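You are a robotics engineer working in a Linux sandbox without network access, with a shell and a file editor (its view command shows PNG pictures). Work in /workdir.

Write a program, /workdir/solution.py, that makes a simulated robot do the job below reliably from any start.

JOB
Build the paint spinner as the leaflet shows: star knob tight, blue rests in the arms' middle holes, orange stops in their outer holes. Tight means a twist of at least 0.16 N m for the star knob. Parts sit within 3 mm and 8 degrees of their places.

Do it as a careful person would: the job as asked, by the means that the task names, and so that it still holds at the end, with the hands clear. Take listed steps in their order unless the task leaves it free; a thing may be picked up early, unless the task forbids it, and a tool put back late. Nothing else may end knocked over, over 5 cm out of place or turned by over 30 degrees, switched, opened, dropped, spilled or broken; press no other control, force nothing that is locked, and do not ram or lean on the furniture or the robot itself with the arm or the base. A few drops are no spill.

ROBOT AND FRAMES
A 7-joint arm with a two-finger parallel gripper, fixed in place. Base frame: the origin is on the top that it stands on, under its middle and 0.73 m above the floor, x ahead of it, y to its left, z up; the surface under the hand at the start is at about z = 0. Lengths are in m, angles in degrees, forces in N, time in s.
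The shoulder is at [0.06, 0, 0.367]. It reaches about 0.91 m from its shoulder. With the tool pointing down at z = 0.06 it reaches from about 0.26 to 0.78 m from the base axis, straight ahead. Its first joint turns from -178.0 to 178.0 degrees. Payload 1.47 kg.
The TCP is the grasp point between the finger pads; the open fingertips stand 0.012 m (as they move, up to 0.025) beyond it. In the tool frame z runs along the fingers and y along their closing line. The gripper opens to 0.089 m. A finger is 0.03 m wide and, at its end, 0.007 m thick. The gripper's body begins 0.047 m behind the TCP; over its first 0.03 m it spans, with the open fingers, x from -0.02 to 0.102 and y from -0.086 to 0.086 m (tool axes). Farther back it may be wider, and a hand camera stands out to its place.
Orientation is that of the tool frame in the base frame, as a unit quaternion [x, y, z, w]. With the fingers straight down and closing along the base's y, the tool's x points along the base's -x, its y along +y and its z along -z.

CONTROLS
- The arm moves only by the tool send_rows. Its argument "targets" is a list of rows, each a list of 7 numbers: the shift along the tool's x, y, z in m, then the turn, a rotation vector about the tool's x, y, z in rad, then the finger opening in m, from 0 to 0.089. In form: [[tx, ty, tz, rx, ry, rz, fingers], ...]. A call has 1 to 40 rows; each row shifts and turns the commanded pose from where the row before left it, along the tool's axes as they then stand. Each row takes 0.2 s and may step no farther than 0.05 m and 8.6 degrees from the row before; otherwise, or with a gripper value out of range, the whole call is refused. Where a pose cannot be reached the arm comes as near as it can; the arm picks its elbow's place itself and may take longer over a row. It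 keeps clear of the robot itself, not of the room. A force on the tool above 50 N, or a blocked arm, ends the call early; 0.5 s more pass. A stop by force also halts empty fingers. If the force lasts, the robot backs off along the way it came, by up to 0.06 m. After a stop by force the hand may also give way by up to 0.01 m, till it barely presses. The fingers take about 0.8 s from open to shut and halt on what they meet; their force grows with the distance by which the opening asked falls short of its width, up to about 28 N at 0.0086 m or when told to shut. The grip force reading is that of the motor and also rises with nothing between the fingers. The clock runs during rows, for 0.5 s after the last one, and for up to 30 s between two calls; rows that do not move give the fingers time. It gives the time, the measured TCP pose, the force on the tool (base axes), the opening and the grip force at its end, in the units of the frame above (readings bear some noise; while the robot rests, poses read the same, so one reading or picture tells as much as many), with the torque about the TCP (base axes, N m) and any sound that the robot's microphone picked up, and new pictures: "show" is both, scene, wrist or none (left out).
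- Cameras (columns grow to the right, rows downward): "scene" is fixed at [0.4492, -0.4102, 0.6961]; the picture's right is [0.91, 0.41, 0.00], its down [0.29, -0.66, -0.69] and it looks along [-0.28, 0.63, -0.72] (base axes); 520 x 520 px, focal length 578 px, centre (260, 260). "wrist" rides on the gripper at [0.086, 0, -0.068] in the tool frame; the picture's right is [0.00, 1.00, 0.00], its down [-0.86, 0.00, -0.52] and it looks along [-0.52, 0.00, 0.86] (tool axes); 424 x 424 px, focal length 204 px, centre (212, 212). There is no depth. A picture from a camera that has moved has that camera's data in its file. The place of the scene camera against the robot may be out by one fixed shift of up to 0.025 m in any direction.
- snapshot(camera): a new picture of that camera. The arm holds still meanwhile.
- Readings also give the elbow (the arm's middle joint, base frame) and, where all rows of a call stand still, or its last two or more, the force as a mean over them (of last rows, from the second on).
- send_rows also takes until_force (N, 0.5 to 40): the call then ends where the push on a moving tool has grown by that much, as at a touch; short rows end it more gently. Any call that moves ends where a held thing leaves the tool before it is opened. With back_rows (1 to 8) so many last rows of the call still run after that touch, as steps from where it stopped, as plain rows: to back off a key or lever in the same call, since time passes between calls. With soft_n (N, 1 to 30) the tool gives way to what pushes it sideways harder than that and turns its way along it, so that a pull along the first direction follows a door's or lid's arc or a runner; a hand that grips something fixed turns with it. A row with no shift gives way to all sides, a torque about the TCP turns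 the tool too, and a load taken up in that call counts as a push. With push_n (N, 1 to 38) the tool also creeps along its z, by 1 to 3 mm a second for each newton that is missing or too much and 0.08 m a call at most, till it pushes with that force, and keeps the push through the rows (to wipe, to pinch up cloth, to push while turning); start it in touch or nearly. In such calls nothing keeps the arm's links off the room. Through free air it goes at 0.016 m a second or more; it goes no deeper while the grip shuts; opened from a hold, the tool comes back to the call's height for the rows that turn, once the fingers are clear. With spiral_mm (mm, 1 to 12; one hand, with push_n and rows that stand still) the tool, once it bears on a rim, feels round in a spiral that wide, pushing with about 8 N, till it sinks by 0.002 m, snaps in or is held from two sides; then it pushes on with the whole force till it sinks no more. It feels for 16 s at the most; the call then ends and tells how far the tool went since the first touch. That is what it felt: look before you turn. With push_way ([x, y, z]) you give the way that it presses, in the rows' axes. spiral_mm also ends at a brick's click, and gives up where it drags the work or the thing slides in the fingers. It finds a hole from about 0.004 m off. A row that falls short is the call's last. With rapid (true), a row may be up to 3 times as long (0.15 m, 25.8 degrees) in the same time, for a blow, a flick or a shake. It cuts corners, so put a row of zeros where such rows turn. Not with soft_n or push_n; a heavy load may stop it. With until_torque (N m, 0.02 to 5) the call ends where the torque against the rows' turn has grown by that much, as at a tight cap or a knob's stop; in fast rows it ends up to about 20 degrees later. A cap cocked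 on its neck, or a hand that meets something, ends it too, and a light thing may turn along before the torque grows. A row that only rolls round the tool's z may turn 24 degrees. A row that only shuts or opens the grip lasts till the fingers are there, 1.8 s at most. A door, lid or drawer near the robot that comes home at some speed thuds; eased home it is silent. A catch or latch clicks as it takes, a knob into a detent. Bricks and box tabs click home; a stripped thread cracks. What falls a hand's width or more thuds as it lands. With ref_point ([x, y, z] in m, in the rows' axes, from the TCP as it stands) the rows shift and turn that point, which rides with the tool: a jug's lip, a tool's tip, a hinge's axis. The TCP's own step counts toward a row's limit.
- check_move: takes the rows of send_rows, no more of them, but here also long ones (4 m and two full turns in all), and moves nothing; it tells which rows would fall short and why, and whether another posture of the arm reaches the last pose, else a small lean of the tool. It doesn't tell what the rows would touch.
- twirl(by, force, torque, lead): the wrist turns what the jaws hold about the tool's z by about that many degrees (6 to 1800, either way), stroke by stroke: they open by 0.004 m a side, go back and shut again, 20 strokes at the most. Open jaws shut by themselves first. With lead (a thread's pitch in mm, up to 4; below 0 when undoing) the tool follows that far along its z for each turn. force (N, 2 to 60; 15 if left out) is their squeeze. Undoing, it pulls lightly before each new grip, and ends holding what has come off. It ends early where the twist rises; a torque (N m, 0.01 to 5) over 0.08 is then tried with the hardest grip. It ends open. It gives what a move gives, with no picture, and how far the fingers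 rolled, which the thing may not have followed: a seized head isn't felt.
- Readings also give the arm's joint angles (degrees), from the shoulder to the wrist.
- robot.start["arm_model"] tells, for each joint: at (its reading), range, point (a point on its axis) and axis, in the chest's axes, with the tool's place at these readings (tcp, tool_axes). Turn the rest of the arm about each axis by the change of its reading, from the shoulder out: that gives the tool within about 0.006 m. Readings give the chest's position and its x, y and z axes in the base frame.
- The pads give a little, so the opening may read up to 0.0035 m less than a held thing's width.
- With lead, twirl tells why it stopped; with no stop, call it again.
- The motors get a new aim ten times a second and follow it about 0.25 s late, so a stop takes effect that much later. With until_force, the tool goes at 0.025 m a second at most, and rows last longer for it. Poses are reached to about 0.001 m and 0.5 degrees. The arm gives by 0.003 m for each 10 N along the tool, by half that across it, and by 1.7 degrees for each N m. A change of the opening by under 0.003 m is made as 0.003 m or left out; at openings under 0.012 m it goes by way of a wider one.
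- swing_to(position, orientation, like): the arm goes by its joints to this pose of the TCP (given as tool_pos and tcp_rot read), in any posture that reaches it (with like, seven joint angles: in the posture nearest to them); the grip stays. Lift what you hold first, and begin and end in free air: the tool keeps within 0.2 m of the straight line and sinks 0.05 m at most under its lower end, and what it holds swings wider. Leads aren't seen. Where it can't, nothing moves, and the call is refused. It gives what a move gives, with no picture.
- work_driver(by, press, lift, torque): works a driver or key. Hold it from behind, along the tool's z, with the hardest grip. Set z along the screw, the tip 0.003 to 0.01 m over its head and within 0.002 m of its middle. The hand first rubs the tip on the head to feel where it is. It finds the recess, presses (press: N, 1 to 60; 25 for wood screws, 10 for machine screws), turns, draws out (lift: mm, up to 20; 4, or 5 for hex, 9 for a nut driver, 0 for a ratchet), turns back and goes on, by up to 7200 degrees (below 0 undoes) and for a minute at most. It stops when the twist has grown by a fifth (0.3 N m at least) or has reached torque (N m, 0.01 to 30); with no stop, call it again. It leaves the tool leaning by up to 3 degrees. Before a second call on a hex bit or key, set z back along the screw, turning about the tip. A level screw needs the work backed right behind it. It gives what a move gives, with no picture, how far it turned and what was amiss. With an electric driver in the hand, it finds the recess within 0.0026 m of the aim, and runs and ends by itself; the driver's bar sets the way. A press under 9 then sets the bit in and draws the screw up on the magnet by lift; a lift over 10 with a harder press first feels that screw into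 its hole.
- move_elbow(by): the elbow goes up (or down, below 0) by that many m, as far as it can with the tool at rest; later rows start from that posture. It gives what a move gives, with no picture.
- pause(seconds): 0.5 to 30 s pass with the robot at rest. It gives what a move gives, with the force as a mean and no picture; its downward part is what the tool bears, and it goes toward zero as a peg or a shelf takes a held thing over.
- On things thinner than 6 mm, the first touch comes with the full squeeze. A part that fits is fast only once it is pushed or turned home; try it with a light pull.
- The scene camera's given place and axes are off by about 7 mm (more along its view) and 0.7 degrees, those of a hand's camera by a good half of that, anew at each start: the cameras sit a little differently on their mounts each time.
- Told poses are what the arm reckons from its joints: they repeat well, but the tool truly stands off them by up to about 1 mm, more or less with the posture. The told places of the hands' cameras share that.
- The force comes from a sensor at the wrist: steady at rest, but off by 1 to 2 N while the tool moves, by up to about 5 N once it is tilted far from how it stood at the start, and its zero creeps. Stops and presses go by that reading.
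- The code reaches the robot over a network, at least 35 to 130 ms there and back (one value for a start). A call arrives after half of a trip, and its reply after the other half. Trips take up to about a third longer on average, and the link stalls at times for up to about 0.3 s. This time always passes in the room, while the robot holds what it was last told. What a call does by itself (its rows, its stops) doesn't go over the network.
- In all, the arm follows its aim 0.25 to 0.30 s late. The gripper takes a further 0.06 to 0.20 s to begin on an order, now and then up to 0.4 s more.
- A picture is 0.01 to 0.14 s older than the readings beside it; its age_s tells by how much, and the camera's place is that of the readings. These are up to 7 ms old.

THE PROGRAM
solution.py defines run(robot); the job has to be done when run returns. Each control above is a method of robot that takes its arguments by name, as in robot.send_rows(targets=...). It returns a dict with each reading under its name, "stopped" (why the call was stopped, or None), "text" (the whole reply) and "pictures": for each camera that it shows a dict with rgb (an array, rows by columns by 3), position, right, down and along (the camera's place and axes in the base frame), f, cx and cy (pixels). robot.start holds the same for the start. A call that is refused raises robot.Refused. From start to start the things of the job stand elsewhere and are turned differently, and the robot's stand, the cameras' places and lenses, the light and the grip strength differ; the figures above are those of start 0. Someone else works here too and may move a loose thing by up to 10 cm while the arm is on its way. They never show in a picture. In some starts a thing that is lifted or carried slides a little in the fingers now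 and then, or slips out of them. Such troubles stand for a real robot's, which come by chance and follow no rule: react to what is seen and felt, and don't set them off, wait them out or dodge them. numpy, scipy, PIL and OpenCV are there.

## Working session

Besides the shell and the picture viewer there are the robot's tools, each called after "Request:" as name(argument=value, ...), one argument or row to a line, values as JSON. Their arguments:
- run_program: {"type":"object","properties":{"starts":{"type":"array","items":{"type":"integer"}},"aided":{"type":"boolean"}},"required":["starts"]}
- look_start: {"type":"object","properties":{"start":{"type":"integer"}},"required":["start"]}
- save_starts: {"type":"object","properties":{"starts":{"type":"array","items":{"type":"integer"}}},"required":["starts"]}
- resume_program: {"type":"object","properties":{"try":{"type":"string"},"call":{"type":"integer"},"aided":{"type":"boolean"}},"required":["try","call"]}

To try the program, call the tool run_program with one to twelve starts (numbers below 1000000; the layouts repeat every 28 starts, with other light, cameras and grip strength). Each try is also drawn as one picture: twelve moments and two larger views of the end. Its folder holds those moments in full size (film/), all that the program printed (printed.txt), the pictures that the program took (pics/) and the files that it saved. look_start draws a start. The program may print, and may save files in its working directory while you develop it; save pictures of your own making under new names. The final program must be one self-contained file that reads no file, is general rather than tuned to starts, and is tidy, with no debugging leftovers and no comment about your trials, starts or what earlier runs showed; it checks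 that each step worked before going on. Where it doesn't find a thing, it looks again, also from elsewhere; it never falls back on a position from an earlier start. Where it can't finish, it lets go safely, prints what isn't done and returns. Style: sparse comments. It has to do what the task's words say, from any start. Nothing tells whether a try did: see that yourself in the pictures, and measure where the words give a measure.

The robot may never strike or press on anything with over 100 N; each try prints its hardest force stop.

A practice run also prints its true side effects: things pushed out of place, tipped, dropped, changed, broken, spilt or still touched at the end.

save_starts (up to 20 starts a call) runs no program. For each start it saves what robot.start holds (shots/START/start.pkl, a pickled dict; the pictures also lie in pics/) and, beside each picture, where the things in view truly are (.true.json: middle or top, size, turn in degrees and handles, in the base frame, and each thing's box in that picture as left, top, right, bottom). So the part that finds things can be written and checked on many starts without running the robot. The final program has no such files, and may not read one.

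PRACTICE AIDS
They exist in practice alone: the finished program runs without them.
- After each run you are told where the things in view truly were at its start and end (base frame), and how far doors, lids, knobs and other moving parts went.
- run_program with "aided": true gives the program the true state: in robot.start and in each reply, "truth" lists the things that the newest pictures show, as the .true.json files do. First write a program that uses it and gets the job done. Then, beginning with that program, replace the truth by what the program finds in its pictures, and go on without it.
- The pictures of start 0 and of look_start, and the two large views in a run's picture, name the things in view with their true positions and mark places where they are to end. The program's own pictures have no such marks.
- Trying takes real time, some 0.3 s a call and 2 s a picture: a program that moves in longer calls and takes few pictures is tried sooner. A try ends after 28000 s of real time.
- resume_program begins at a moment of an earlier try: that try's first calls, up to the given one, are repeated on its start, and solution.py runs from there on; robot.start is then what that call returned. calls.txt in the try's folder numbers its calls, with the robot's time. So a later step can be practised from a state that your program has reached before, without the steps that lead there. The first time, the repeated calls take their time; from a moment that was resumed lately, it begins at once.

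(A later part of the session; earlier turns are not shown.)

```bash
cd /workdir; cat src/e_find.py src/g_holds.py
```

```text
# ---------------------------------------------------------------- finding things

CELL = 0.0025
LEAFLET_WIDTH, LEAFLET_TOP, LEAFLET_SLOPE = 0.42, 0.268, rad(63)


class Plan:
    """Several views laid over each other on level planes, as seen from above."""

    def __init__(self, views, blockers, low=(-0.4, -0.9), high=(0.95, 0.9)):
        self.views, self.low = views, np.array(low)
        self.size = tuple(np.int32((np.array(high) - low) / CELL))
        self.weights, self.likes = [], {}
        for view in views:
            side, eye = len(view.fine), view.camera[:3, 3]
            uv = np.mgrid[1.5:side:4, 1.5:side:4].T
            rays = np.dstack([(uv - view.centre) / view.f, np.ones(uv.shape[:2])]) @ view.camera[:3, :3].T
            depth = (eye[2] - 0.015) / np.maximum(-rays[..., 2], 1e-3)
            seen = view.sees(eye + rays * depth[..., None], blockers) & (unit(rays)[..., 2] < -0.5)
            weight = cv2.erode(np.float32(seen / depth * unit(rays)[..., 2] ** 2), np.ones((3, 3)))
            self.weights.append(cv2.resize(weight, (side, side)))

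    def spread(self, view, image, z):
        to_camera = inverse(view.camera)[:3] @ [[CELL, 0, self.low[0]], [0, CELL, self.low[1]], [0, 0, z], [0, 0, 1]]
        lens = np.array([[view.f, 0, view.centre[0]], [0, view.f, view.centre[1]], [0, 0, 1]])
        return cv2.warpPerspective(image, lens @ to_camera, self.size, flags=cv2.INTER_LINEAR | cv2.WARP_INVERSE_MAP)

    def mean(self, layers, z):
        """The weighted mean of one flattened layer per view, zero where nothing is seen, and where that is."""
        weights = [self.spread(view, weight, z) for view, weight in zip(self.views, self.weights)]
        return sum(w * layer for w, layer in zip(weights, layers)) / (sum(weights) + 0.2), 1 - 0.2 / (sum(weights) + 0.2)

    def colour(self, colour, z):
        if colour not in self.likes:
            self.likes[colour] = [np.float32(likeness(colour, view.fine)) for view in self.views]
        return self.mean([self.spread(view, like, z) for view, like in zip(self.views, self.likes[colour])], z)

    def edges(self, z):
        return self.mean([edge_directions(self.spread(view, view.fine, z)) for view in self.views], z)[0]

    def place(self, row, column, z):
        return np.array([self.low[0] + column * CELL, self.low[1] + row * CELL, z])


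def edge_directions(rgb):
    """Edges as complex numbers of up to unit size, turned by twice their normal's angle."""
    across, down, third = cv2.Sobel(rgb, -1, 1, 0), cv2.Sobel(rgb, -1, 0, 1), np.full(3, 1 / 3, np.float32)
    field = (across ** 2 - down ** 2) @ third + 2j * ((across * down) @ third)
    return field / (np.abs(field) + (0.5 * (rgb @ third + 40)) ** 2)


def grid_round(radius):
    span = np.arange(-int(radius / CELL) - 1, int(radius / CELL) + 2) * CELL
    return span + 1j * span[:, None]


def filtered(image, kernel):
    return cv2.filter2D(np.float32(image), -1, np.float32(kernel / np.abs(kernel).sum()), borderType=cv2.BORDER_CONSTANT)


def share(colour_map, patch):
    like, seen = colour_map
    return filtered(like, patch) / (filtered(seen, patch) + 0.05)


def bar_responses(shape, plan):
    length, width = shape.points[:, :2].max(0)
    wood, green = plan.colour("wood", 0.02), plan.colour("green", 0.008)
    for yaw in rad(np.arange(0, 180, 4 if shape is ARM else 6)):
        at = grid_round(shape.radius + 0.02) * np.exp(-1j * yaw)
        beyond = np.maximum(np.abs(at.real) - length, np.abs(at.imag) - width)
        inside, round_it = beyond < 0, np.abs(beyond - 0.011) < 0.007
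        if shape is ARM:
            response = filtered(wood[0], inside) - 1.5 * share(wood, round_it)
        elif shape is PEG_BOARD:
            response = np.minimum(share(wood, beyond < -0.015), 1.5 * share(green, inside & (beyond > -0.013)))
        else:
            response = np.minimum(share(wood, inside) + filtered(green[0], inside), 3 * filtered(green[0], inside))
        yield response - (shape is not ARM) * share(green, round_it), 0.015 if shape is ARM else shape.height / 2, yaw


def disc_responses(shape, plan):
    radius = 0.0165 if shape is KNOB else shape.radius
    at = grid_round(radius + 0.016)
    heights = {FOOT: (0.01,), HUB: (0.02, 0.03), BEARING: (0.009, 0.017), KNOB: (0.015, 0.028)}
    for z in heights.get(shape, (0.01, 0.024, 0.038)):
        like, round_it = plan.colour(shape.colour, z), np.abs(np.abs(at) - radius - 0.01) < 0.004
        response = share(like, np.abs(at) < 0.9 * radius)
        if shape is KNOB:
            sides = [share(like, round_it & ((at * 1j ** k).real > 0.7 * np.abs(at))) for k in range(4)]
            response = 5 * (response - (np.max(sides, 0) + np.median(sides, 0)) / 2)
        else:
            response -= share(like, round_it)
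        if shape in heights:
            edges, ring = plan.edges(z), np.exp(-((np.abs(at) - radius) / 0.002) ** 2 + 2j * np.angle(at))
            response = 0.4 * response + 0.64 * (filtered(edges.real, ring.real) + filtered(edges.imag, ring.imag))
        yield response, {FOOT: 0.043, HUB: z - 0.006, BEARING: z - 0.004, KNOB: z - 0.005}.get(shape, z), 0.0


def spots(shape, plan, count):
    """The likeliest places for the middle of a shape, best first."""
    best, where = -1, 0
    for response, z, yaw in (bar_responses if shape.turns == 2 else disc_responses)(shape, plan):
        best, where = np.maximum(best, response), np.where(response > best, z + 1j * yaw, where)
    found = []
    while len(found) < count and best.max() > 0.15:
        row, column = np.unravel_index(best.argmax(), best.shape)
        found.append((pose(plan.place(row, column, where[row, column].real), Z * where[row, column].imag), best.max()))
        apart = np.maximum(shape.points[:, :2].max(0), 0.02) / CELL
        cv2.ellipse(best, ((float(column), float(row)), 2 * apart, np.degrees(where[row, column].imag)), -1, -1)
    return found


def attitudes(shape):
    """The ways a shape may lie, about its middle."""
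    if shape is ARM:
        return np.array([pose(X * x, X * rad(roll)) for roll in (0, 30, 90, 150, 180, 210, 270, 330) for x in (-0.012, 0, 0.012)])
    if shape in GROUNDED:
        return np.array([pose(shift, Z * yaw) for shift in (0 * X, X / 150, -X / 150, Y / 150, -Y / 150) for yaw in (0, 0.05, -0.05)])
    tilts = {0: 1, 22: 5, 60: 9, 90: 12, 125: 9, 180: 1}
    spins = np.arange(3) * 2 * np.pi / 3 / shape.turns if shape.turns else [0]
    tipped = [spin(heading(2 * np.pi * k / count), rad(tilt)) for tilt, count in tilts.items() for k in range(count)]
    return np.array([T @ spin(Z, angle) for T in tipped for angle in spins] + [shifted(spin(Z, angle), Z * rise)
                    for rise in (-0.008, 0, 0.008) for angle in np.r_[spins, spins + np.mean(spins) / 2]])


def levelled(shape, T):
    """The pose turned about the shape's middle till its axis is plumb."""
    up = T[:3, 2] * np.sign(T[2, 2])
    return nudged(shape, T, np.r_[0, 0, 0, unit(np.cross(up, Z)) * np.arccos(min(up[2], 1))])


def identify(shape, starts, views, blockers):
    """The pose that the views bear out best, searched from several starts, and its agreement."""
    distance = min(norm(view.camera[:3, 3] - starts[0, :3, 3]) for view in views)
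    wide = np.clip(1.7 / distance, 4.5, 10)
    belief = stiffness(0.012, 0.01 if shape in GROUNDED else 0.25)
    belief[5, 5] = 0.25 ** -2
    poses = refine(shape, starts, views, blockers, belief, (wide, 0.7 * wide, 4, 3))
    poses = poses[np.argsort(-judge(shape, poses, views, blockers)[1])[:6]]
    shakes = np.r_[np.zeros((1, 6)), np.eye(6)[:3] * 0.003, np.eye(6)[:3] * -0.003]
    if shape not in GROUNDED:
        shakes = np.r_[shakes, [np.r_[poses[0, :3, 2] * rise, poses[0, :3, 0] * np.pi] for rise in (-0.003, 0, 0.003)]]
    poses = np.concatenate([poses[1:], nudged(shape, poses[0], shakes)])
    poses = refine(shape, poses, views, blockers, belief, (4, 3, 3, 2, 2))
    scores, merits = judge(shape, poses, views, blockers)
    best, score = poses[merits.argmax()], scores[merits.argmax()]
    if shape is BEARING and best[2, 2] < 0:
        best = nudged(shape, best, np.r_[0, 0, 0, best[:3, 0] * np.pi])
    if abs(best[2, 2]) > np.cos(rad(12)):
        level = refine(shape, levelled(shape, best)[None], views, blockers, stiffness(0.005, (1e-3, 1e-3, 0.2)), (3, 2, 2))[0]
        level_score = agreement(shape, level, views, blockers)
        if level_score > score - 0.04:
            return level, level_score
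    return best, score


def find_leaflet(views, blockers):
    """The standing leaflet as solids, from the features that its views share; empty if it isn't seen."""
    sift, features, points = cv2.SIFT_create(contrastThreshold=0.02), [], []
    for view in views:
        keys, marks = sift.detectAndCompute(cv2.resize(np.uint8(np.minimum(view.fine.mean(-1), 255)), None, fx=2, fy=2), None)
        if len(keys) > 10:
            uv = (np.array([key.pt for key in keys]) - 0.5) / 2
            rays = unit(np.c_[(uv - view.centre) / view.f, np.ones(len(uv))]) @ view.camera[:3, :3].T
            features.append((view.camera[:3, 3], rays, unit(np.sqrt(marks))))
    for (eye, rays, marks), (other_eye, other_rays, other_marks) in itertools.combinations(features, 2):
        base = other_eye - eye
        fits = np.abs(unit(np.cross(base, rays)) @ other_rays.T) < 0.02
        alike = np.where(fits, marks @ other_marks.T, 0)
        i = np.flatnonzero((alike.argmax(0)[alike.argmax(1)] == np.arange(len(rays))) & (alike.max(1) > 0.88))
        a, b = rays[i], other_rays[alike.argmax(1)[i]]
        cos = (a * b).sum(1)
        along = (a @ base - cos * (b @ base)) / (1 - cos ** 2 + 1e-9)
        at = eye + a * along[:, None]
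        points.append(at[(cos < 0.98) & (along > 0.1) & (along < 0.9) & (at[:, 2] > 0.03) & (at[:, 2] < LEAFLET_TOP)])
    points = np.concatenate(points + [np.zeros((0, 3))])
    if len(points) < 20:
        return []
    backs = heading(rad(np.arange(0, 360, 1.0)))
    depths = backs @ points.T - points[:, 2] / np.tan(LEAFLET_SLOPE)
    votes = np.array([np.convolve(np.histogram(row, 500, (-1, 1))[0], (1, 2, 2, 2, 1), "same") for row in depths])
    way, step = np.unravel_index(votes.argmax(), votes.shape)
    on_sheet = np.abs(depths[way] - (step + 0.5) / 250 + 1) < 0.008
    frame = spin(Z, rad(way)) @ pose(X * np.median(depths[way, on_sheet]))
    side = np.sort(carry(inverse(frame), points[on_sheet])[:, 1])
    side = side[np.abs(side - np.median(side)) < LEAFLET_WIDTH]
    if len(side) < 15 or np.ptp(points[on_sheet, 2]) < 0.1:
        return []
    low, high = min(side[2] - 0.02, side[-3] - LEAFLET_WIDTH + 0.005), max(side[-3] + 0.02, side[2] + LEAFLET_WIDTH - 0.005)
    sheet = box((-0.007, low, -0.01), (0.05, high, LEAFLET_TOP / np.sin(LEAFLET_SLOPE) + 0.004))
    return [sheet.moved(frame @ spin(Y, np.pi / 2 - LEAFLET_SLOPE)), box((0.07, low, 0), (0.2, high, 0.13)).moved(frame),
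            box((0.13, low, 0), (0.18, high, LEAFLET_TOP)).moved(frame)]


def find_cloths(plan):
    """Boxes round the heaps of coloured cloth, level by level."""
    solids = []
    for z in (0.02, 0.05, 0.08):
        cloth = cv2.blur(plan.colour("red", z)[0] + plan.colour("yellow", z)[0], (5, 5))
        heap = cv2.morphologyEx(np.uint8(cloth > 0.6), cv2.MORPH_OPEN, np.ones((9, 9)))
        for contour in cv2.findContours(heap, cv2.RETR_EXTERNAL, cv2.CHAIN_APPROX_SIMPLE)[0]:
            (column, row), size, angle = cv2.minAreaRect(contour)
            if z == 0.02 or any(solid.distance(plan.place(row, column, z - 0.03)) < 0 for solid in solids):
                half = np.r_[np.array(size) * CELL * 0.43, 0.02]
                solids.append(Solid(pose(plan.place(row, column, z), Z * rad(angle)), half))
    return solids


class Thing:
    """A thing on the table; once it is mounted, `base` is the thing that it rides on."""

    def __init__(self, shape, T):
        self.shape, self.T, self.base = shape, T, None
        self.home, self.tries = T, 0

    @property
    def middle(self):
        return carry(self.T, self.shape.middle[None])[0]

    @property
    def solids(self):
        return [solid.moved(self.T) for solid in self.shape.solids]


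def solids_of(things, *but):
    return [solid for thing in things if thing not in but for solid in thing.solids]


def calibrate(mount, things, views, blockers, reaches):
    """Adjusts the camera's mount and the things' poses together till all views agree."""
    for reach in reaches:
        A, b = np.zeros((6 * len(things) + 6,) * 2), np.zeros(6 * len(things) + 6)
        A[:6, :6] = stiffness((0.002, 0.002, 0.005), 0.006)
        error = inverse(CAMERA) @ mount
        b[:6] = -A[:6, :6] @ np.r_[error[:3, 3], turn_of(error)]
        for k, thing in enumerate(things, 1):
            own, others = np.r_[6 * k:6 * k + 6], blockers + solids_of(things, thing)
            A[np.ix_(own, own)] += stiffness(0.004, 0.03)
            if thing.shape in GROUNDED:
                ground = np.array([0, 0, 0.0005 ** -2, 0.002 ** -2, 0.002 ** -2, 0])
                A[own, own] += ground
                b[own] += ground * np.r_[-thing.T[:3, 3], np.cross(thing.T[:3, 2], Z)]
            for view in views:
                match, camera = Match(thing.shape, thing.T[None], view, others, reach), view.camera
                borne, due = match.weight @ match.support, match.weight.sum()
                if borne > 0.35 * due:
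                    J = np.c_[-match.slope @ camera[:3, :3], np.cross(match.slope, match.points - camera[:3, 3]) @ camera[:3, :3],
                              match.slope, np.cross(match.points - thing.middle, match.slope)]
                    weighted, both = J.T * match.trust(0.6 * reach) / reach ** 2, np.r_[:6, own]
                    A[np.ix_(both, both)] += weighted @ J
                    b[both] += weighted @ match.offset
        steps = 1.2 * np.linalg.solve(A, b).reshape(-1, 6)
        mount[:] = mount @ pose(steps[0, :3], steps[0, 3:])
        for thing, step in zip(things, steps[1:]):
            thing.T = nudged(thing.shape, thing.T, step)


def clearest(views, point, blockers):
    probes = point + np.r_[np.eye(3), -np.eye(3)] * 0.012
    return sorted(views, key=lambda view: -view.sees(probes, blockers).mean() / norm(view.camera[:3, 3] - point))[:4]


def discover(shape, plan, known, blockers, count, refuted=()):
    """Up to so many new things of a shape in the plan's views, best first; refuted ones count against their places."""
    found, best = [], 0
    for T, response in spots(shape, plan, count + sum(thing.shape is shape for thing in [*known, *refuted]) + 3):
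        doubt = 0.6 ** sum(thing.shape is shape and norm(thing.middle - T[:3, 3]) < 0.025 for thing in refuted)
        taken = crowded(Thing(shape, shifted(T, Z * 0.004) @ pose(-shape.middle)), known)
        in_reach = norm(T[:3, 3] - SHOULDER) < 0.87 and STAND[1].distance(T[:3, 3]) > 0.01
        if in_reach and not taken and (len(found) < count or response > 0.5 * best):
            T, score = identify(shape, T @ attitudes(shape) @ pose(-shape.middle), clearest(plan.views, T[:3, 3], blockers),
                                blockers + solids_of(known))
            if score > 0.22 and Thing(shape, T).middle[2] < 0.13:
                found.append((doubt * (response + score), Thing(shape, T)))
                best = max(best, doubt * response)
    new = []
    for _, thing in sorted(found, key=lambda entry: -entry[0]):
        if len(new) < count and not crowded(thing, known + new):
            new.append(thing)
    return new


def crowded(thing, things):
    """Whether another thing takes up the room that this one would need."""
    boards = (PARTS_BOARD, PEG_BOARD)
    if thing.shape in boards:
        return any(solid.distance(thing.middle) < 0.04 for solid in solids_of(t for t in things if t.shape in boards))
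    core = carry(thing.T, thing.shape.middle + np.outer((0, 0.08, -0.08) if thing.shape is ARM else (0,), X))
    return any(solid.distance(core).min() < (-0.003 if other.shape in boards else 0.003)
               for other in things for solid in other.solids)


# ---------------------------------------------------------------- choosing how to hold a thing

WIDTH = {FOOT: 0.012, BEARING: 0.034, HUB: 0.055, ARM: 0.028, KNOB: 0.035, REST: 0.022, STOP: 0.016}
BANDS = {BEARING: (0, 0.01), HUB: (0, 0.022), KNOB: (0.013, 0.022), REST: (PIN, 0.0253), STOP: (PIN, 0.047)}
BITES = {BEARING: (0.005,), HUB: (0.011,), KNOB: (0.0175,), REST: (0.018, 0.022), STOP: (0.027, 0.038)}
SPINS = spin(Z, rad(np.arange(0, 360, 15)))


def grips_on(width, point, x, depth, azimuth, lean):
    """Poses in the tool frame that put a point of the thing between the pads, that deep behind their tips."""
    return pose(np.c_[x, 0 * x, fingertip(width) - depth]) @ inverse(pointing_down(point, azimuth, lean))


def round_holds(width, band, heights, azimuths=(0,)):
    """Grips, and their costs, on a round body that the pads can touch within a band along its axis."""
    height, x, depth, azimuth, lean = grid(heights, (0, -0.005, 0.005, -0.01, 0.01), (0.0005, 0.003, 0.007),
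                                           azimuths, rad(np.arange(-180, 180, 15)))
    grips = grips_on(width, np.outer(height, Z), x, depth, azimuth, lean)
    axis = carry(grips, np.outer(np.linspace(*band, 40), Z))
    behind = fingertip(width) - axis[..., 2]
    inset = np.minimum(0.0155 - np.abs(axis[..., 0]), behind) * (behind < 0.022)
    length, inset = (inset > 0.0005).mean(1) * np.ptp(band), inset.max(1)
    firm = (length > 0.004) & (inset > 0.0035)
    return grips[firm], 0.01 / length[firm] + 0.008 / inset[firm] + 40 * np.abs(x[firm])


def holds_on(shape):
    if shape is ARM:
        along, depth, azimuth, side, lean = grid((0.045, 0.06, 0.08, 0.105), (0.0045, 0.002, -0.0005), (0, np.pi), (0, np.pi),
                                                 rad([0, -8, 8, -16, 16]))
        grips = grips_on(WIDTH[ARM], np.outer(along, X) + shape.middle, 0 * along, depth, azimuth, side + lean)
        return grips, 60 * (along - 0.045) + 200 * (0.0045 - depth) + 3 * np.abs(lean) + 1.5 * (grips[:, 0, 3] < 0)
    return round_holds(WIDTH[shape], BANDS[shape], BITES[shape], rad(np.arange(0, 90, 15)) if shape is HUB else (0,))


def alike(shape, T):
    """The poses in which a thing looks the same to the fingers."""
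    if shape in (ARM, HUB):
        return T @ SPINS[::len(SPINS) // shape.turns]
    across = carry(inverse(T), np.array([Z, 0 * Z]))
    poses = T @ spin(Z, bearing_of(across[0] - across[1]) * (abs(T[2, 2]) < 0.99)) @ SPINS
    return np.r_[poses, poses @ pose(2 * shape.middle, X * np.pi)] if shape is BEARING else poses


def way_out(tools, rise):
    """The hand leaves a place straight up by the rise, and then up and back."""
    lifted = shifted(tools, np.multiply.outer(rise, Z))
    return lifted, shifted(lifted, 0.04 * unit(Z - tools[..., :3, 2]))


class Access:
    """The cost of having the hand on a thing, for each of its places and each grip."""

    def __init__(self, width, places, grips, solids, rise, costs=0.0, least=0.0012):
        self.width, self.places, self.rise, self.least = width, places, rise, least
        self.solids = STAND + [TABLE] + solids
        self.tools = places[:, None] @ inverse(grips)
        down, aslant = -self.tools[..., 2, 2], np.abs(self.tools[..., 2, 1])
        self.cost = np.where((down > 0.2) & (aslant < 0.6), np.reshape(costs, (-1, 1)) + 3 * (1 - down) + 2 * aslant, np.inf)
        self.checked = np.zeros(len(grips), bool)
        self.opening, self.q = np.full(self.cost.shape, width + 0.007), np.zeros(self.cost.shape + (7,))

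    def gaps(self, tools, spheres):
        return clearance(carry_balls(tools, spheres), self.solids, 0.02)

    def check(self, batch):
        """Adds, for some of the grips, what the room and the arm's reach make them cost."""
        self.checked[batch] = True
        narrow, wide = self.width + 0.007, self.width + 0.014
        whole_hand = np.r_[finger_balls(wide), hand_balls(wide)]

        def live():
            place, grip = np.nonzero(np.isfinite(self.cost[:, batch]))
            return place, batch[grip]

        for spheres, share, least, ample in ((np.r_[finger_balls(self.width), finger_balls(narrow)], 0, self.least, 0.003),
                                             (hand_balls(wide), 0, 0.005, 0.02),
                                             (np.r_[finger_balls(narrow), hand_balls(wide)], 0.4, self.least, 0.004),
                                             (whole_hand, 1, self.least, 0.005)):
            i = live()
            gap = self.gaps(shifted(self.tools[i], share * self.rise * Z), spheres)
            self.cost[i] += np.where(gap < least, np.inf, 2 * ramp(gap, ample, least) ** 2)
        i = live()
        if not len(i[0]):
            return
        tools = self.tools[i]
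        roomy = np.minimum(self.gaps(tools, finger_balls(wide)), self.gaps(shifted(tools, 0.4 * self.rise * Z), finger_balls(wide))) \
            > np.minimum(0.002, self.gaps(tools, finger_balls(narrow)) - 0.0003)
        self.opening[i] = np.where(roomy, wide, narrow)
        lifted, away = way_out(tools, self.rise)
        q, fine = postures(tools)
        cost = strain(q) + 1.5 * ~roomy
        fine &= clearance(link_balls(q)[:, 3:], self.solids) > 0.008
        for T in (lifted, away):
            q, reached = postures(T, q)
            fine &= reached
        fine &= (self.gaps(away, whole_hand) > 0.006) & (clearance(link_balls(q)[:, 3:], self.solids) > 0.008)
        self.cost[i] += np.where(fine, cost + strain(q), np.inf)
        self.q[i] = q

    def best(self, grip):
        return self.cost[:, grip].argmin(), grip


def cheapest(costs, *ends):
    """The grip that costs least over all ends of a carry, or None if none serves them all."""
    def totals():
        return costs + sum(end.cost.min(0) + ~end.checked for end in ends)

    while np.isfinite(totals().min()):
        unchecked = ~np.all([end.checked for end in ends], 0)
        order = np.argsort(totals())
        if not unchecked[order[0]]:
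            return order[0]
        batch = order[unchecked[order]][:16]
        for end in ends:
            end.check(batch[np.isfinite(totals()[batch]) & ~end.checked[batch]])
    return None
```

```bash
cd /workdir; cat src/f_bench.py
```

```text
# ---------------------------------------------------------------- keeping track of the table

STOCK = {FOOT: 1, PARTS_BOARD: 1, PEG_BOARD: 1, ARM: 2, HUB: 1, REST: 4, STOP: 4, KNOB: 1, BEARING: 1}
UNSEEN = [box((-2, -2, 0), (2, 2, 0.275))]  # the room that is kept for things not yet found
SMALL_THINGS = box((-2, -2, 0), (2, 2, 0.05))


class Moved(Trouble):
    """The table is no longer as it was last seen."""


class Bench:
    """What is known of the things on the table, and the looking that keeps it true."""

    def __init__(self, robot):
        self.robot, self.arm = robot, Arm(robot, self.room)
        self.lens, self.mount, self.balance = robot.start["pictures"]["wrist"], CAMERA.copy(), None
        self.things, self.refuted, self.leaflet, self.cloths = [], [], UNSEEN, []
        self.held, self.grip = None, np.eye(4)
        self.surveys, self.calibrated = 0, False

    def room(self, *but):
        return self.leaflet + self.cloths + solids_of(self.things, self.held, *but)

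    def blockers(self, *but):
        return STAND + self.leaflet + solids_of(self.things, *but)

    def all(self, shape):
        return [thing for thing in self.things if thing.shape is shape]

    def mounted(self, *shapes):
        return [thing for thing in self.things if thing.base and (thing.shape in shapes or not shapes)]

    @property
    def foot(self):
        if not self.all(FOOT):
            raise Moved("the foot is not to be seen")
        return self.all(FOOT)[0]

    def move(self, thing, T):
        """Notes a thing's new pose; what rides on it goes along."""
        for rider in self.things:
            if rider.base is thing:
                self.move(rider, T @ inverse(thing.T) @ rider.T)
        thing.T = T

    def shoot(self):
        if self.held:
            self.held.T = self.arm.T @ self.grip
        return self.robot.snapshot(camera="wrist")["pictures"]["wrist"], self.arm.T, self.arm.opening

    def view(self):
        return View(*self.shoot(), self.mount, self.balance)

    def look_at(self, thing, earlier=(), distance=0.17):
        """A view of a thing from another side than the earlier ones; None if there is no place to look from."""
        target, axis = thing.middle, thing.T[:3, 2]
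        probes = carry(thing.T, thing.shape.points[::len(thing.shape.points) // 24]) * (1, 1, 0) + Z * target[2] * 1.4
        turn, lean, u, v, far = grid(rad(np.arange(-160, 161, 40)), (0, -0.3, 0.35), (0, -0.45, 0.45), (-0.4, -0.05), (1, 1.3, 1.7))
        tools = pointing_down((0, 0, 0), bearing_of(target - SHOULDER) + turn, lean)
        cameras = tools @ self.mount
        rays = np.einsum("nij,nj->ni", cameras[:, :3, :3], unit(np.c_[u, v, np.ones_like(u)]))
        tools = shifted(tools, target - (distance * far)[:, None] * rays - cameras[:, :3, 3])
        slant = np.arccos(-rays[:, 2])
        cost = 3 * (far - 1) + np.abs(u) + 4 * np.abs(slant - rad(28))
        for view in earlier:
            cost += 6 * np.maximum(0, rad(48) - np.arccos(np.clip(rays @ unit(target - view.camera[:3, 3]), -1, 1)))
        if abs(axis[2]) < 0.9:
            cost += 3 * np.abs(rays @ axis)
        hand = np.concatenate([finger_balls(self.arm.opening), hand_balls(self.arm.opening), self.arm.load])
        clear = np.flatnonzero(clearance(carry_balls(tools, hand), STAND + [TABLE] + self.room()) > 0.022)
        order = clear[np.argsort(cost[clear])][:160]
        q, reached = postures(tools[order])
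        cost = np.where(reached & (self.arm.gaps(q) > 0.02), cost[order] + strain(q) + 0.3 * norm(q - self.arm.q), np.inf)
        best, blockers = np.argsort(cost)[:40], self.blockers(thing, self.held, *self.mounted())
        for i in best:
            sight = Sight(self.lens, tools[order[i]], self.arm.opening, self.mount)
            sight.hand += [solid.moved(sight.tool @ self.grip) for solid in self.held.shape.solids] if self.held else []
            cost[i] += 8 * (1 - sight.sees(probes, blockers).mean())
        for i in best[np.argsort(cost[best])][:6]:
            if np.isfinite(cost[i]) and self.arm.travel(q[i]):
                return self.view()
        return None

    def look_round(self, thing, count, distance, earlier=()):
        views = []
        for _ in range(count):
            views += filter(None, [self.look_at(thing, [*earlier, *views], distance)])
        return views

    def survey(self):
        """Pictures of the whole table from above; each survey takes them from other places."""
        reach, lean, shift = ((0.39, 20, 0), (0.33, 5, 15), (0.48, 25, -12))[self.surveys % 3]
        self.surveys += 1
        azimuths, shots = rad(np.arange(-105, 106, 30) + shift), []
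        for azimuth in azimuths[::-1] if self.arm.q[0] > 0 else azimuths:
            q, reached = postures(pointing_down(SHOULDER + reach * heading(azimuth) + Z * 0.35, azimuth, rad(lean))[None])
            if reached[0] and self.arm.gaps(q)[0] > 0.03 and self.arm.travel(q[0]):
                shots.append(self.shoot())
        if not shots:
            raise Trouble("no place to look at the table from")
        if self.balance is None:
            self.balance = grey_balance([picture for picture, _, _ in shots])
        return [View(*shot, self.mount, self.balance) for shot in shots]

    def learn_room(self, views):
        """Finds the leaflet and the large things, and with them how the camera sits."""
        while self.leaflet is UNSEEN:
            self.leaflet = find_leaflet(views, STAND) or (UNSEEN if self.surveys % 3 else [])
            views += self.survey() if self.leaflet is UNSEEN else []
        self.things = []
        self.find_things((*GROUNDED, ARM), views)
        self.learn_camera(views)

    def forget_moved(self, views):
        self.find_foot(Plan(views, STAND + self.leaflet))
        self.things = [thing for thing in self.things if thing.base or thing is self.foot or self.in_place(thing, views)]

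    def find_things(self, shapes, views):
        plan = Plan(views, STAND + self.leaflet)
        self.cloths = find_cloths(plan)
        for shape in shapes:
            missing = STOCK[shape] - len(self.all(shape))
            if missing > 0:
                self.things += discover(shape, plan, self.things, STAND + self.leaflet, missing, self.refuted)

    def in_place(self, thing, views):
        views, blockers = clearest(views, thing.middle, STAND + self.leaflet), self.blockers(thing)
        T = refine(thing.shape, thing.T[None], views, blockers, stiffness(0.001, 0.01), (3, 2, 2))[0]
        return norm(T[:3, 3] - thing.T[:3, 3]) < 0.003 and agreement(thing.shape, T, views, blockers) > 0.35

    def learn_camera(self, survey):
        """Finds how the camera truly sits on the hand, from close views of the arms and the foot."""
        calibrate(self.mount, self.things, survey, STAND + self.leaflet, (8, 8, 6, 5, 4, 4, 3, 3, 2, 2))
        self.cloths.append(SMALL_THINGS)
        views = []
        for thing, count in [(arm, 3) for arm in self.all(ARM)] + [(self.foot, 2)]:
            own = self.look_round(thing, count, 0.2, views[-1:])
            T, score = self.identify(thing, own) if own else (None, 0)
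            thing.T, views = T if score > 0.35 else thing.T, views + own
        calibrate(self.mount, self.things, survey + views, STAND + self.leaflet, (4, 3, 3, 2, 2, 1.5, 1.5))
        self.leaflet, self.calibrated = find_leaflet(survey, STAND) or self.leaflet, True

    def identify(self, thing, views):
        """The best pose and its agreement, searched round the place where a thing is thought to be."""
        shape, found = thing.shape, []
        for offset in np.r_[[0 * Z], np.eye(3), -np.eye(3)] * 0.008:
            at = pose(thing.middle + offset, Z * bearing_of(thing.T[:3, 0]))
            found.append(identify(shape, at @ attitudes(shape) @ pose(-shape.middle), views, self.blockers(thing)))
            if found[-1][1] > 0.45:
                break
        return max(found, key=lambda entry: entry[1])

    def showing(self, thing, T, views):
        """For each view, the length of a thing's edges that it bears out, and the length that should show."""
        return np.array([Match(thing.shape, T[None], view, self.blockers(thing), 2).totals(1)[:, 0] for view in views]).T

    def bears_out(self, thing, T, views, least):
        """Whether each view that shows enough of a thing agrees with the pose; None if none shows enough."""
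        borne, due = self.showing(thing, T, views)
        return bool(np.all((borne > least * due)[due > 25])) if due.max() > 25 else None

    def locate(self, thing):
        """Measures a loose thing's pose from close by, and its neighbours' with it."""
        distance = 0.21 if thing.shape is ARM else 0.16
        views = self.look_round(thing, 1, distance)
        for enough in (0.5, 0.42, 0.34) if views else ():
            views += self.look_round(thing, 1, distance, views)
            T, score = self.identify(thing, views[-3:])
            if score > 0.3:
                thing.T = T
            if score > enough and self.bears_out(thing, T, views[-3:], 0.22) and (len(views) > 2 or abs(T[2, 2]) > 0.999):
                return self.check_neighbours(thing, views[-3:])
            if score < 0.2:
                break
        self.things.remove(thing)
        self.refuted.append(thing)
        raise Moved(f"the {thing.shape.name} is not where it was")

    def check_neighbours(self, thing, views):
        for other in self.things:
            gap = min(solid.distance(thing.middle) for solid in other.solids)
            if other is not thing and other.shape is not FOOT and not other.base and gap < 0.09:
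                belief = stiffness(0.002, (0.003, 0.003, 0.02) if other.shape in GROUNDED else 0.03)
                T = refine(other.shape, other.T[None], views, self.blockers(other), belief, (4, 3, 2))[0]
                if self.bears_out(other, T, views, 0.25):
                    other.T = T

    def confirm(self, thing):
        """Checks with one more picture that a thing is still in its place."""
        view = self.view()
        belief = stiffness(0.0008, (0.004, 0.004, 0.01))
        T = refine(thing.shape, thing.T[None], [view], self.blockers(thing), belief, (3, 2, 2))[0]
        if self.bears_out(thing, T, [view], 0.2) is False or norm(T[:3, 3] - thing.T[:3, 3]) > 0.0025:
            raise Trouble(f"the {thing.shape.name} has shifted")
        self.move(thing, T)

    def find_foot(self, plan):
        for found in discover(FOOT, plan, [], STAND + self.leaflet, 1):
            self.move(self.foot, pose(found.T[:3, 3] - self.foot.T[:3, 3]) @ self.foot.T)
            self.follow_spinner(plan.views, 0.002)

    def follow_spinner(self, views, spread):
        """Fits the foot, and the rotor's turn and tilt, to fresh views; tells whether they bear it out."""
        foot = self.foot
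        start = pose(foot.T[:3, 3] * (1, 1, 0))
        T = refine(FOOT, start[None], views, self.blockers(foot), stiffness((spread, spread, 0.0007), 1e-3), (5, 4, 3, 2, 2))[0]
        if self.bears_out(foot, T, views[-1:], 0.15) is False:
            return False
        self.move(foot, pose(T[:3, 3] - foot.T[:3, 3]) @ foot.T)
        rotor = sorted(self.mounted(ARM) or self.mounted(HUB), key=lambda thing: -self.showing(thing, thing.T, views)[1].sum())
        return all([self.follow_rotor(thing, views, thing is rotor[0]) for thing in rotor][:1])

    def follow_rotor(self, thing, views, leads):
        """Fits the hub or an arm on the spindle; the one that leads takes the whole rotor along."""
        shape, belief = thing.shape, stiffness(0.0006, (0.025, 0.025, 0.1))
        start = shifted(thing.T, self.foot.T[:3, 3] + Z * SEAT[shape] + shape.middle - thing.middle)
        poses = refine(shape, start[None], views, self.blockers(thing), belief, (6, 4, 3, 2, 2))
        scores = judge(shape, poses, views, self.blockers(thing))[0]
        if leads and scores[0] < (0.45 if shape is ARM else 1):
            blockers = self.blockers(thing, *self.mounted(ARM, REST, STOP))
            starts = nudged(shape, start, np.outer(rad(np.arange(-45, 46, 3 if shape is ARM else 10)), np.eye(6)[5]))
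            turned = refine(shape, starts, views, blockers, belief, (6, 4, 3, 2, 2))
            turned_scores, turned_merits = judge(shape, turned, views, blockers)
            if turned_scores[turned_merits.argmax()] > scores[0] + 0.04:
                poses, scores = turned[[turned_merits.argmax()]], turned_scores[[turned_merits.argmax()]]
        if scores[0] < 0.25:
            return self.bears_out(thing, start, views, 0.25) is not False
        moving = self.mounted(HUB)[0] if leads else thing
        self.move(moving, poses[0] @ inverse(thing.T) @ moving.T)
        return True

    def measure_spinner(self, part=None):
        """Looks at the foot and what is on it from two sides; returns the views."""
        for distance in (0.2, 0.22, 0.3):
            views = self.look_round(part or self.foot, 2, distance)
            if not views:
                continue
            if self.follow_spinner(views, 0.003) and self.bears_out(self.foot, self.foot.T, views, 0.15):
                return views
            centre = self.foot.T[:2, 3]
            self.find_foot(Plan(views[-1:], STAND + self.leaflet, centre - 0.25, centre + 0.25))
        raise Moved("the foot is not where it was")
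```

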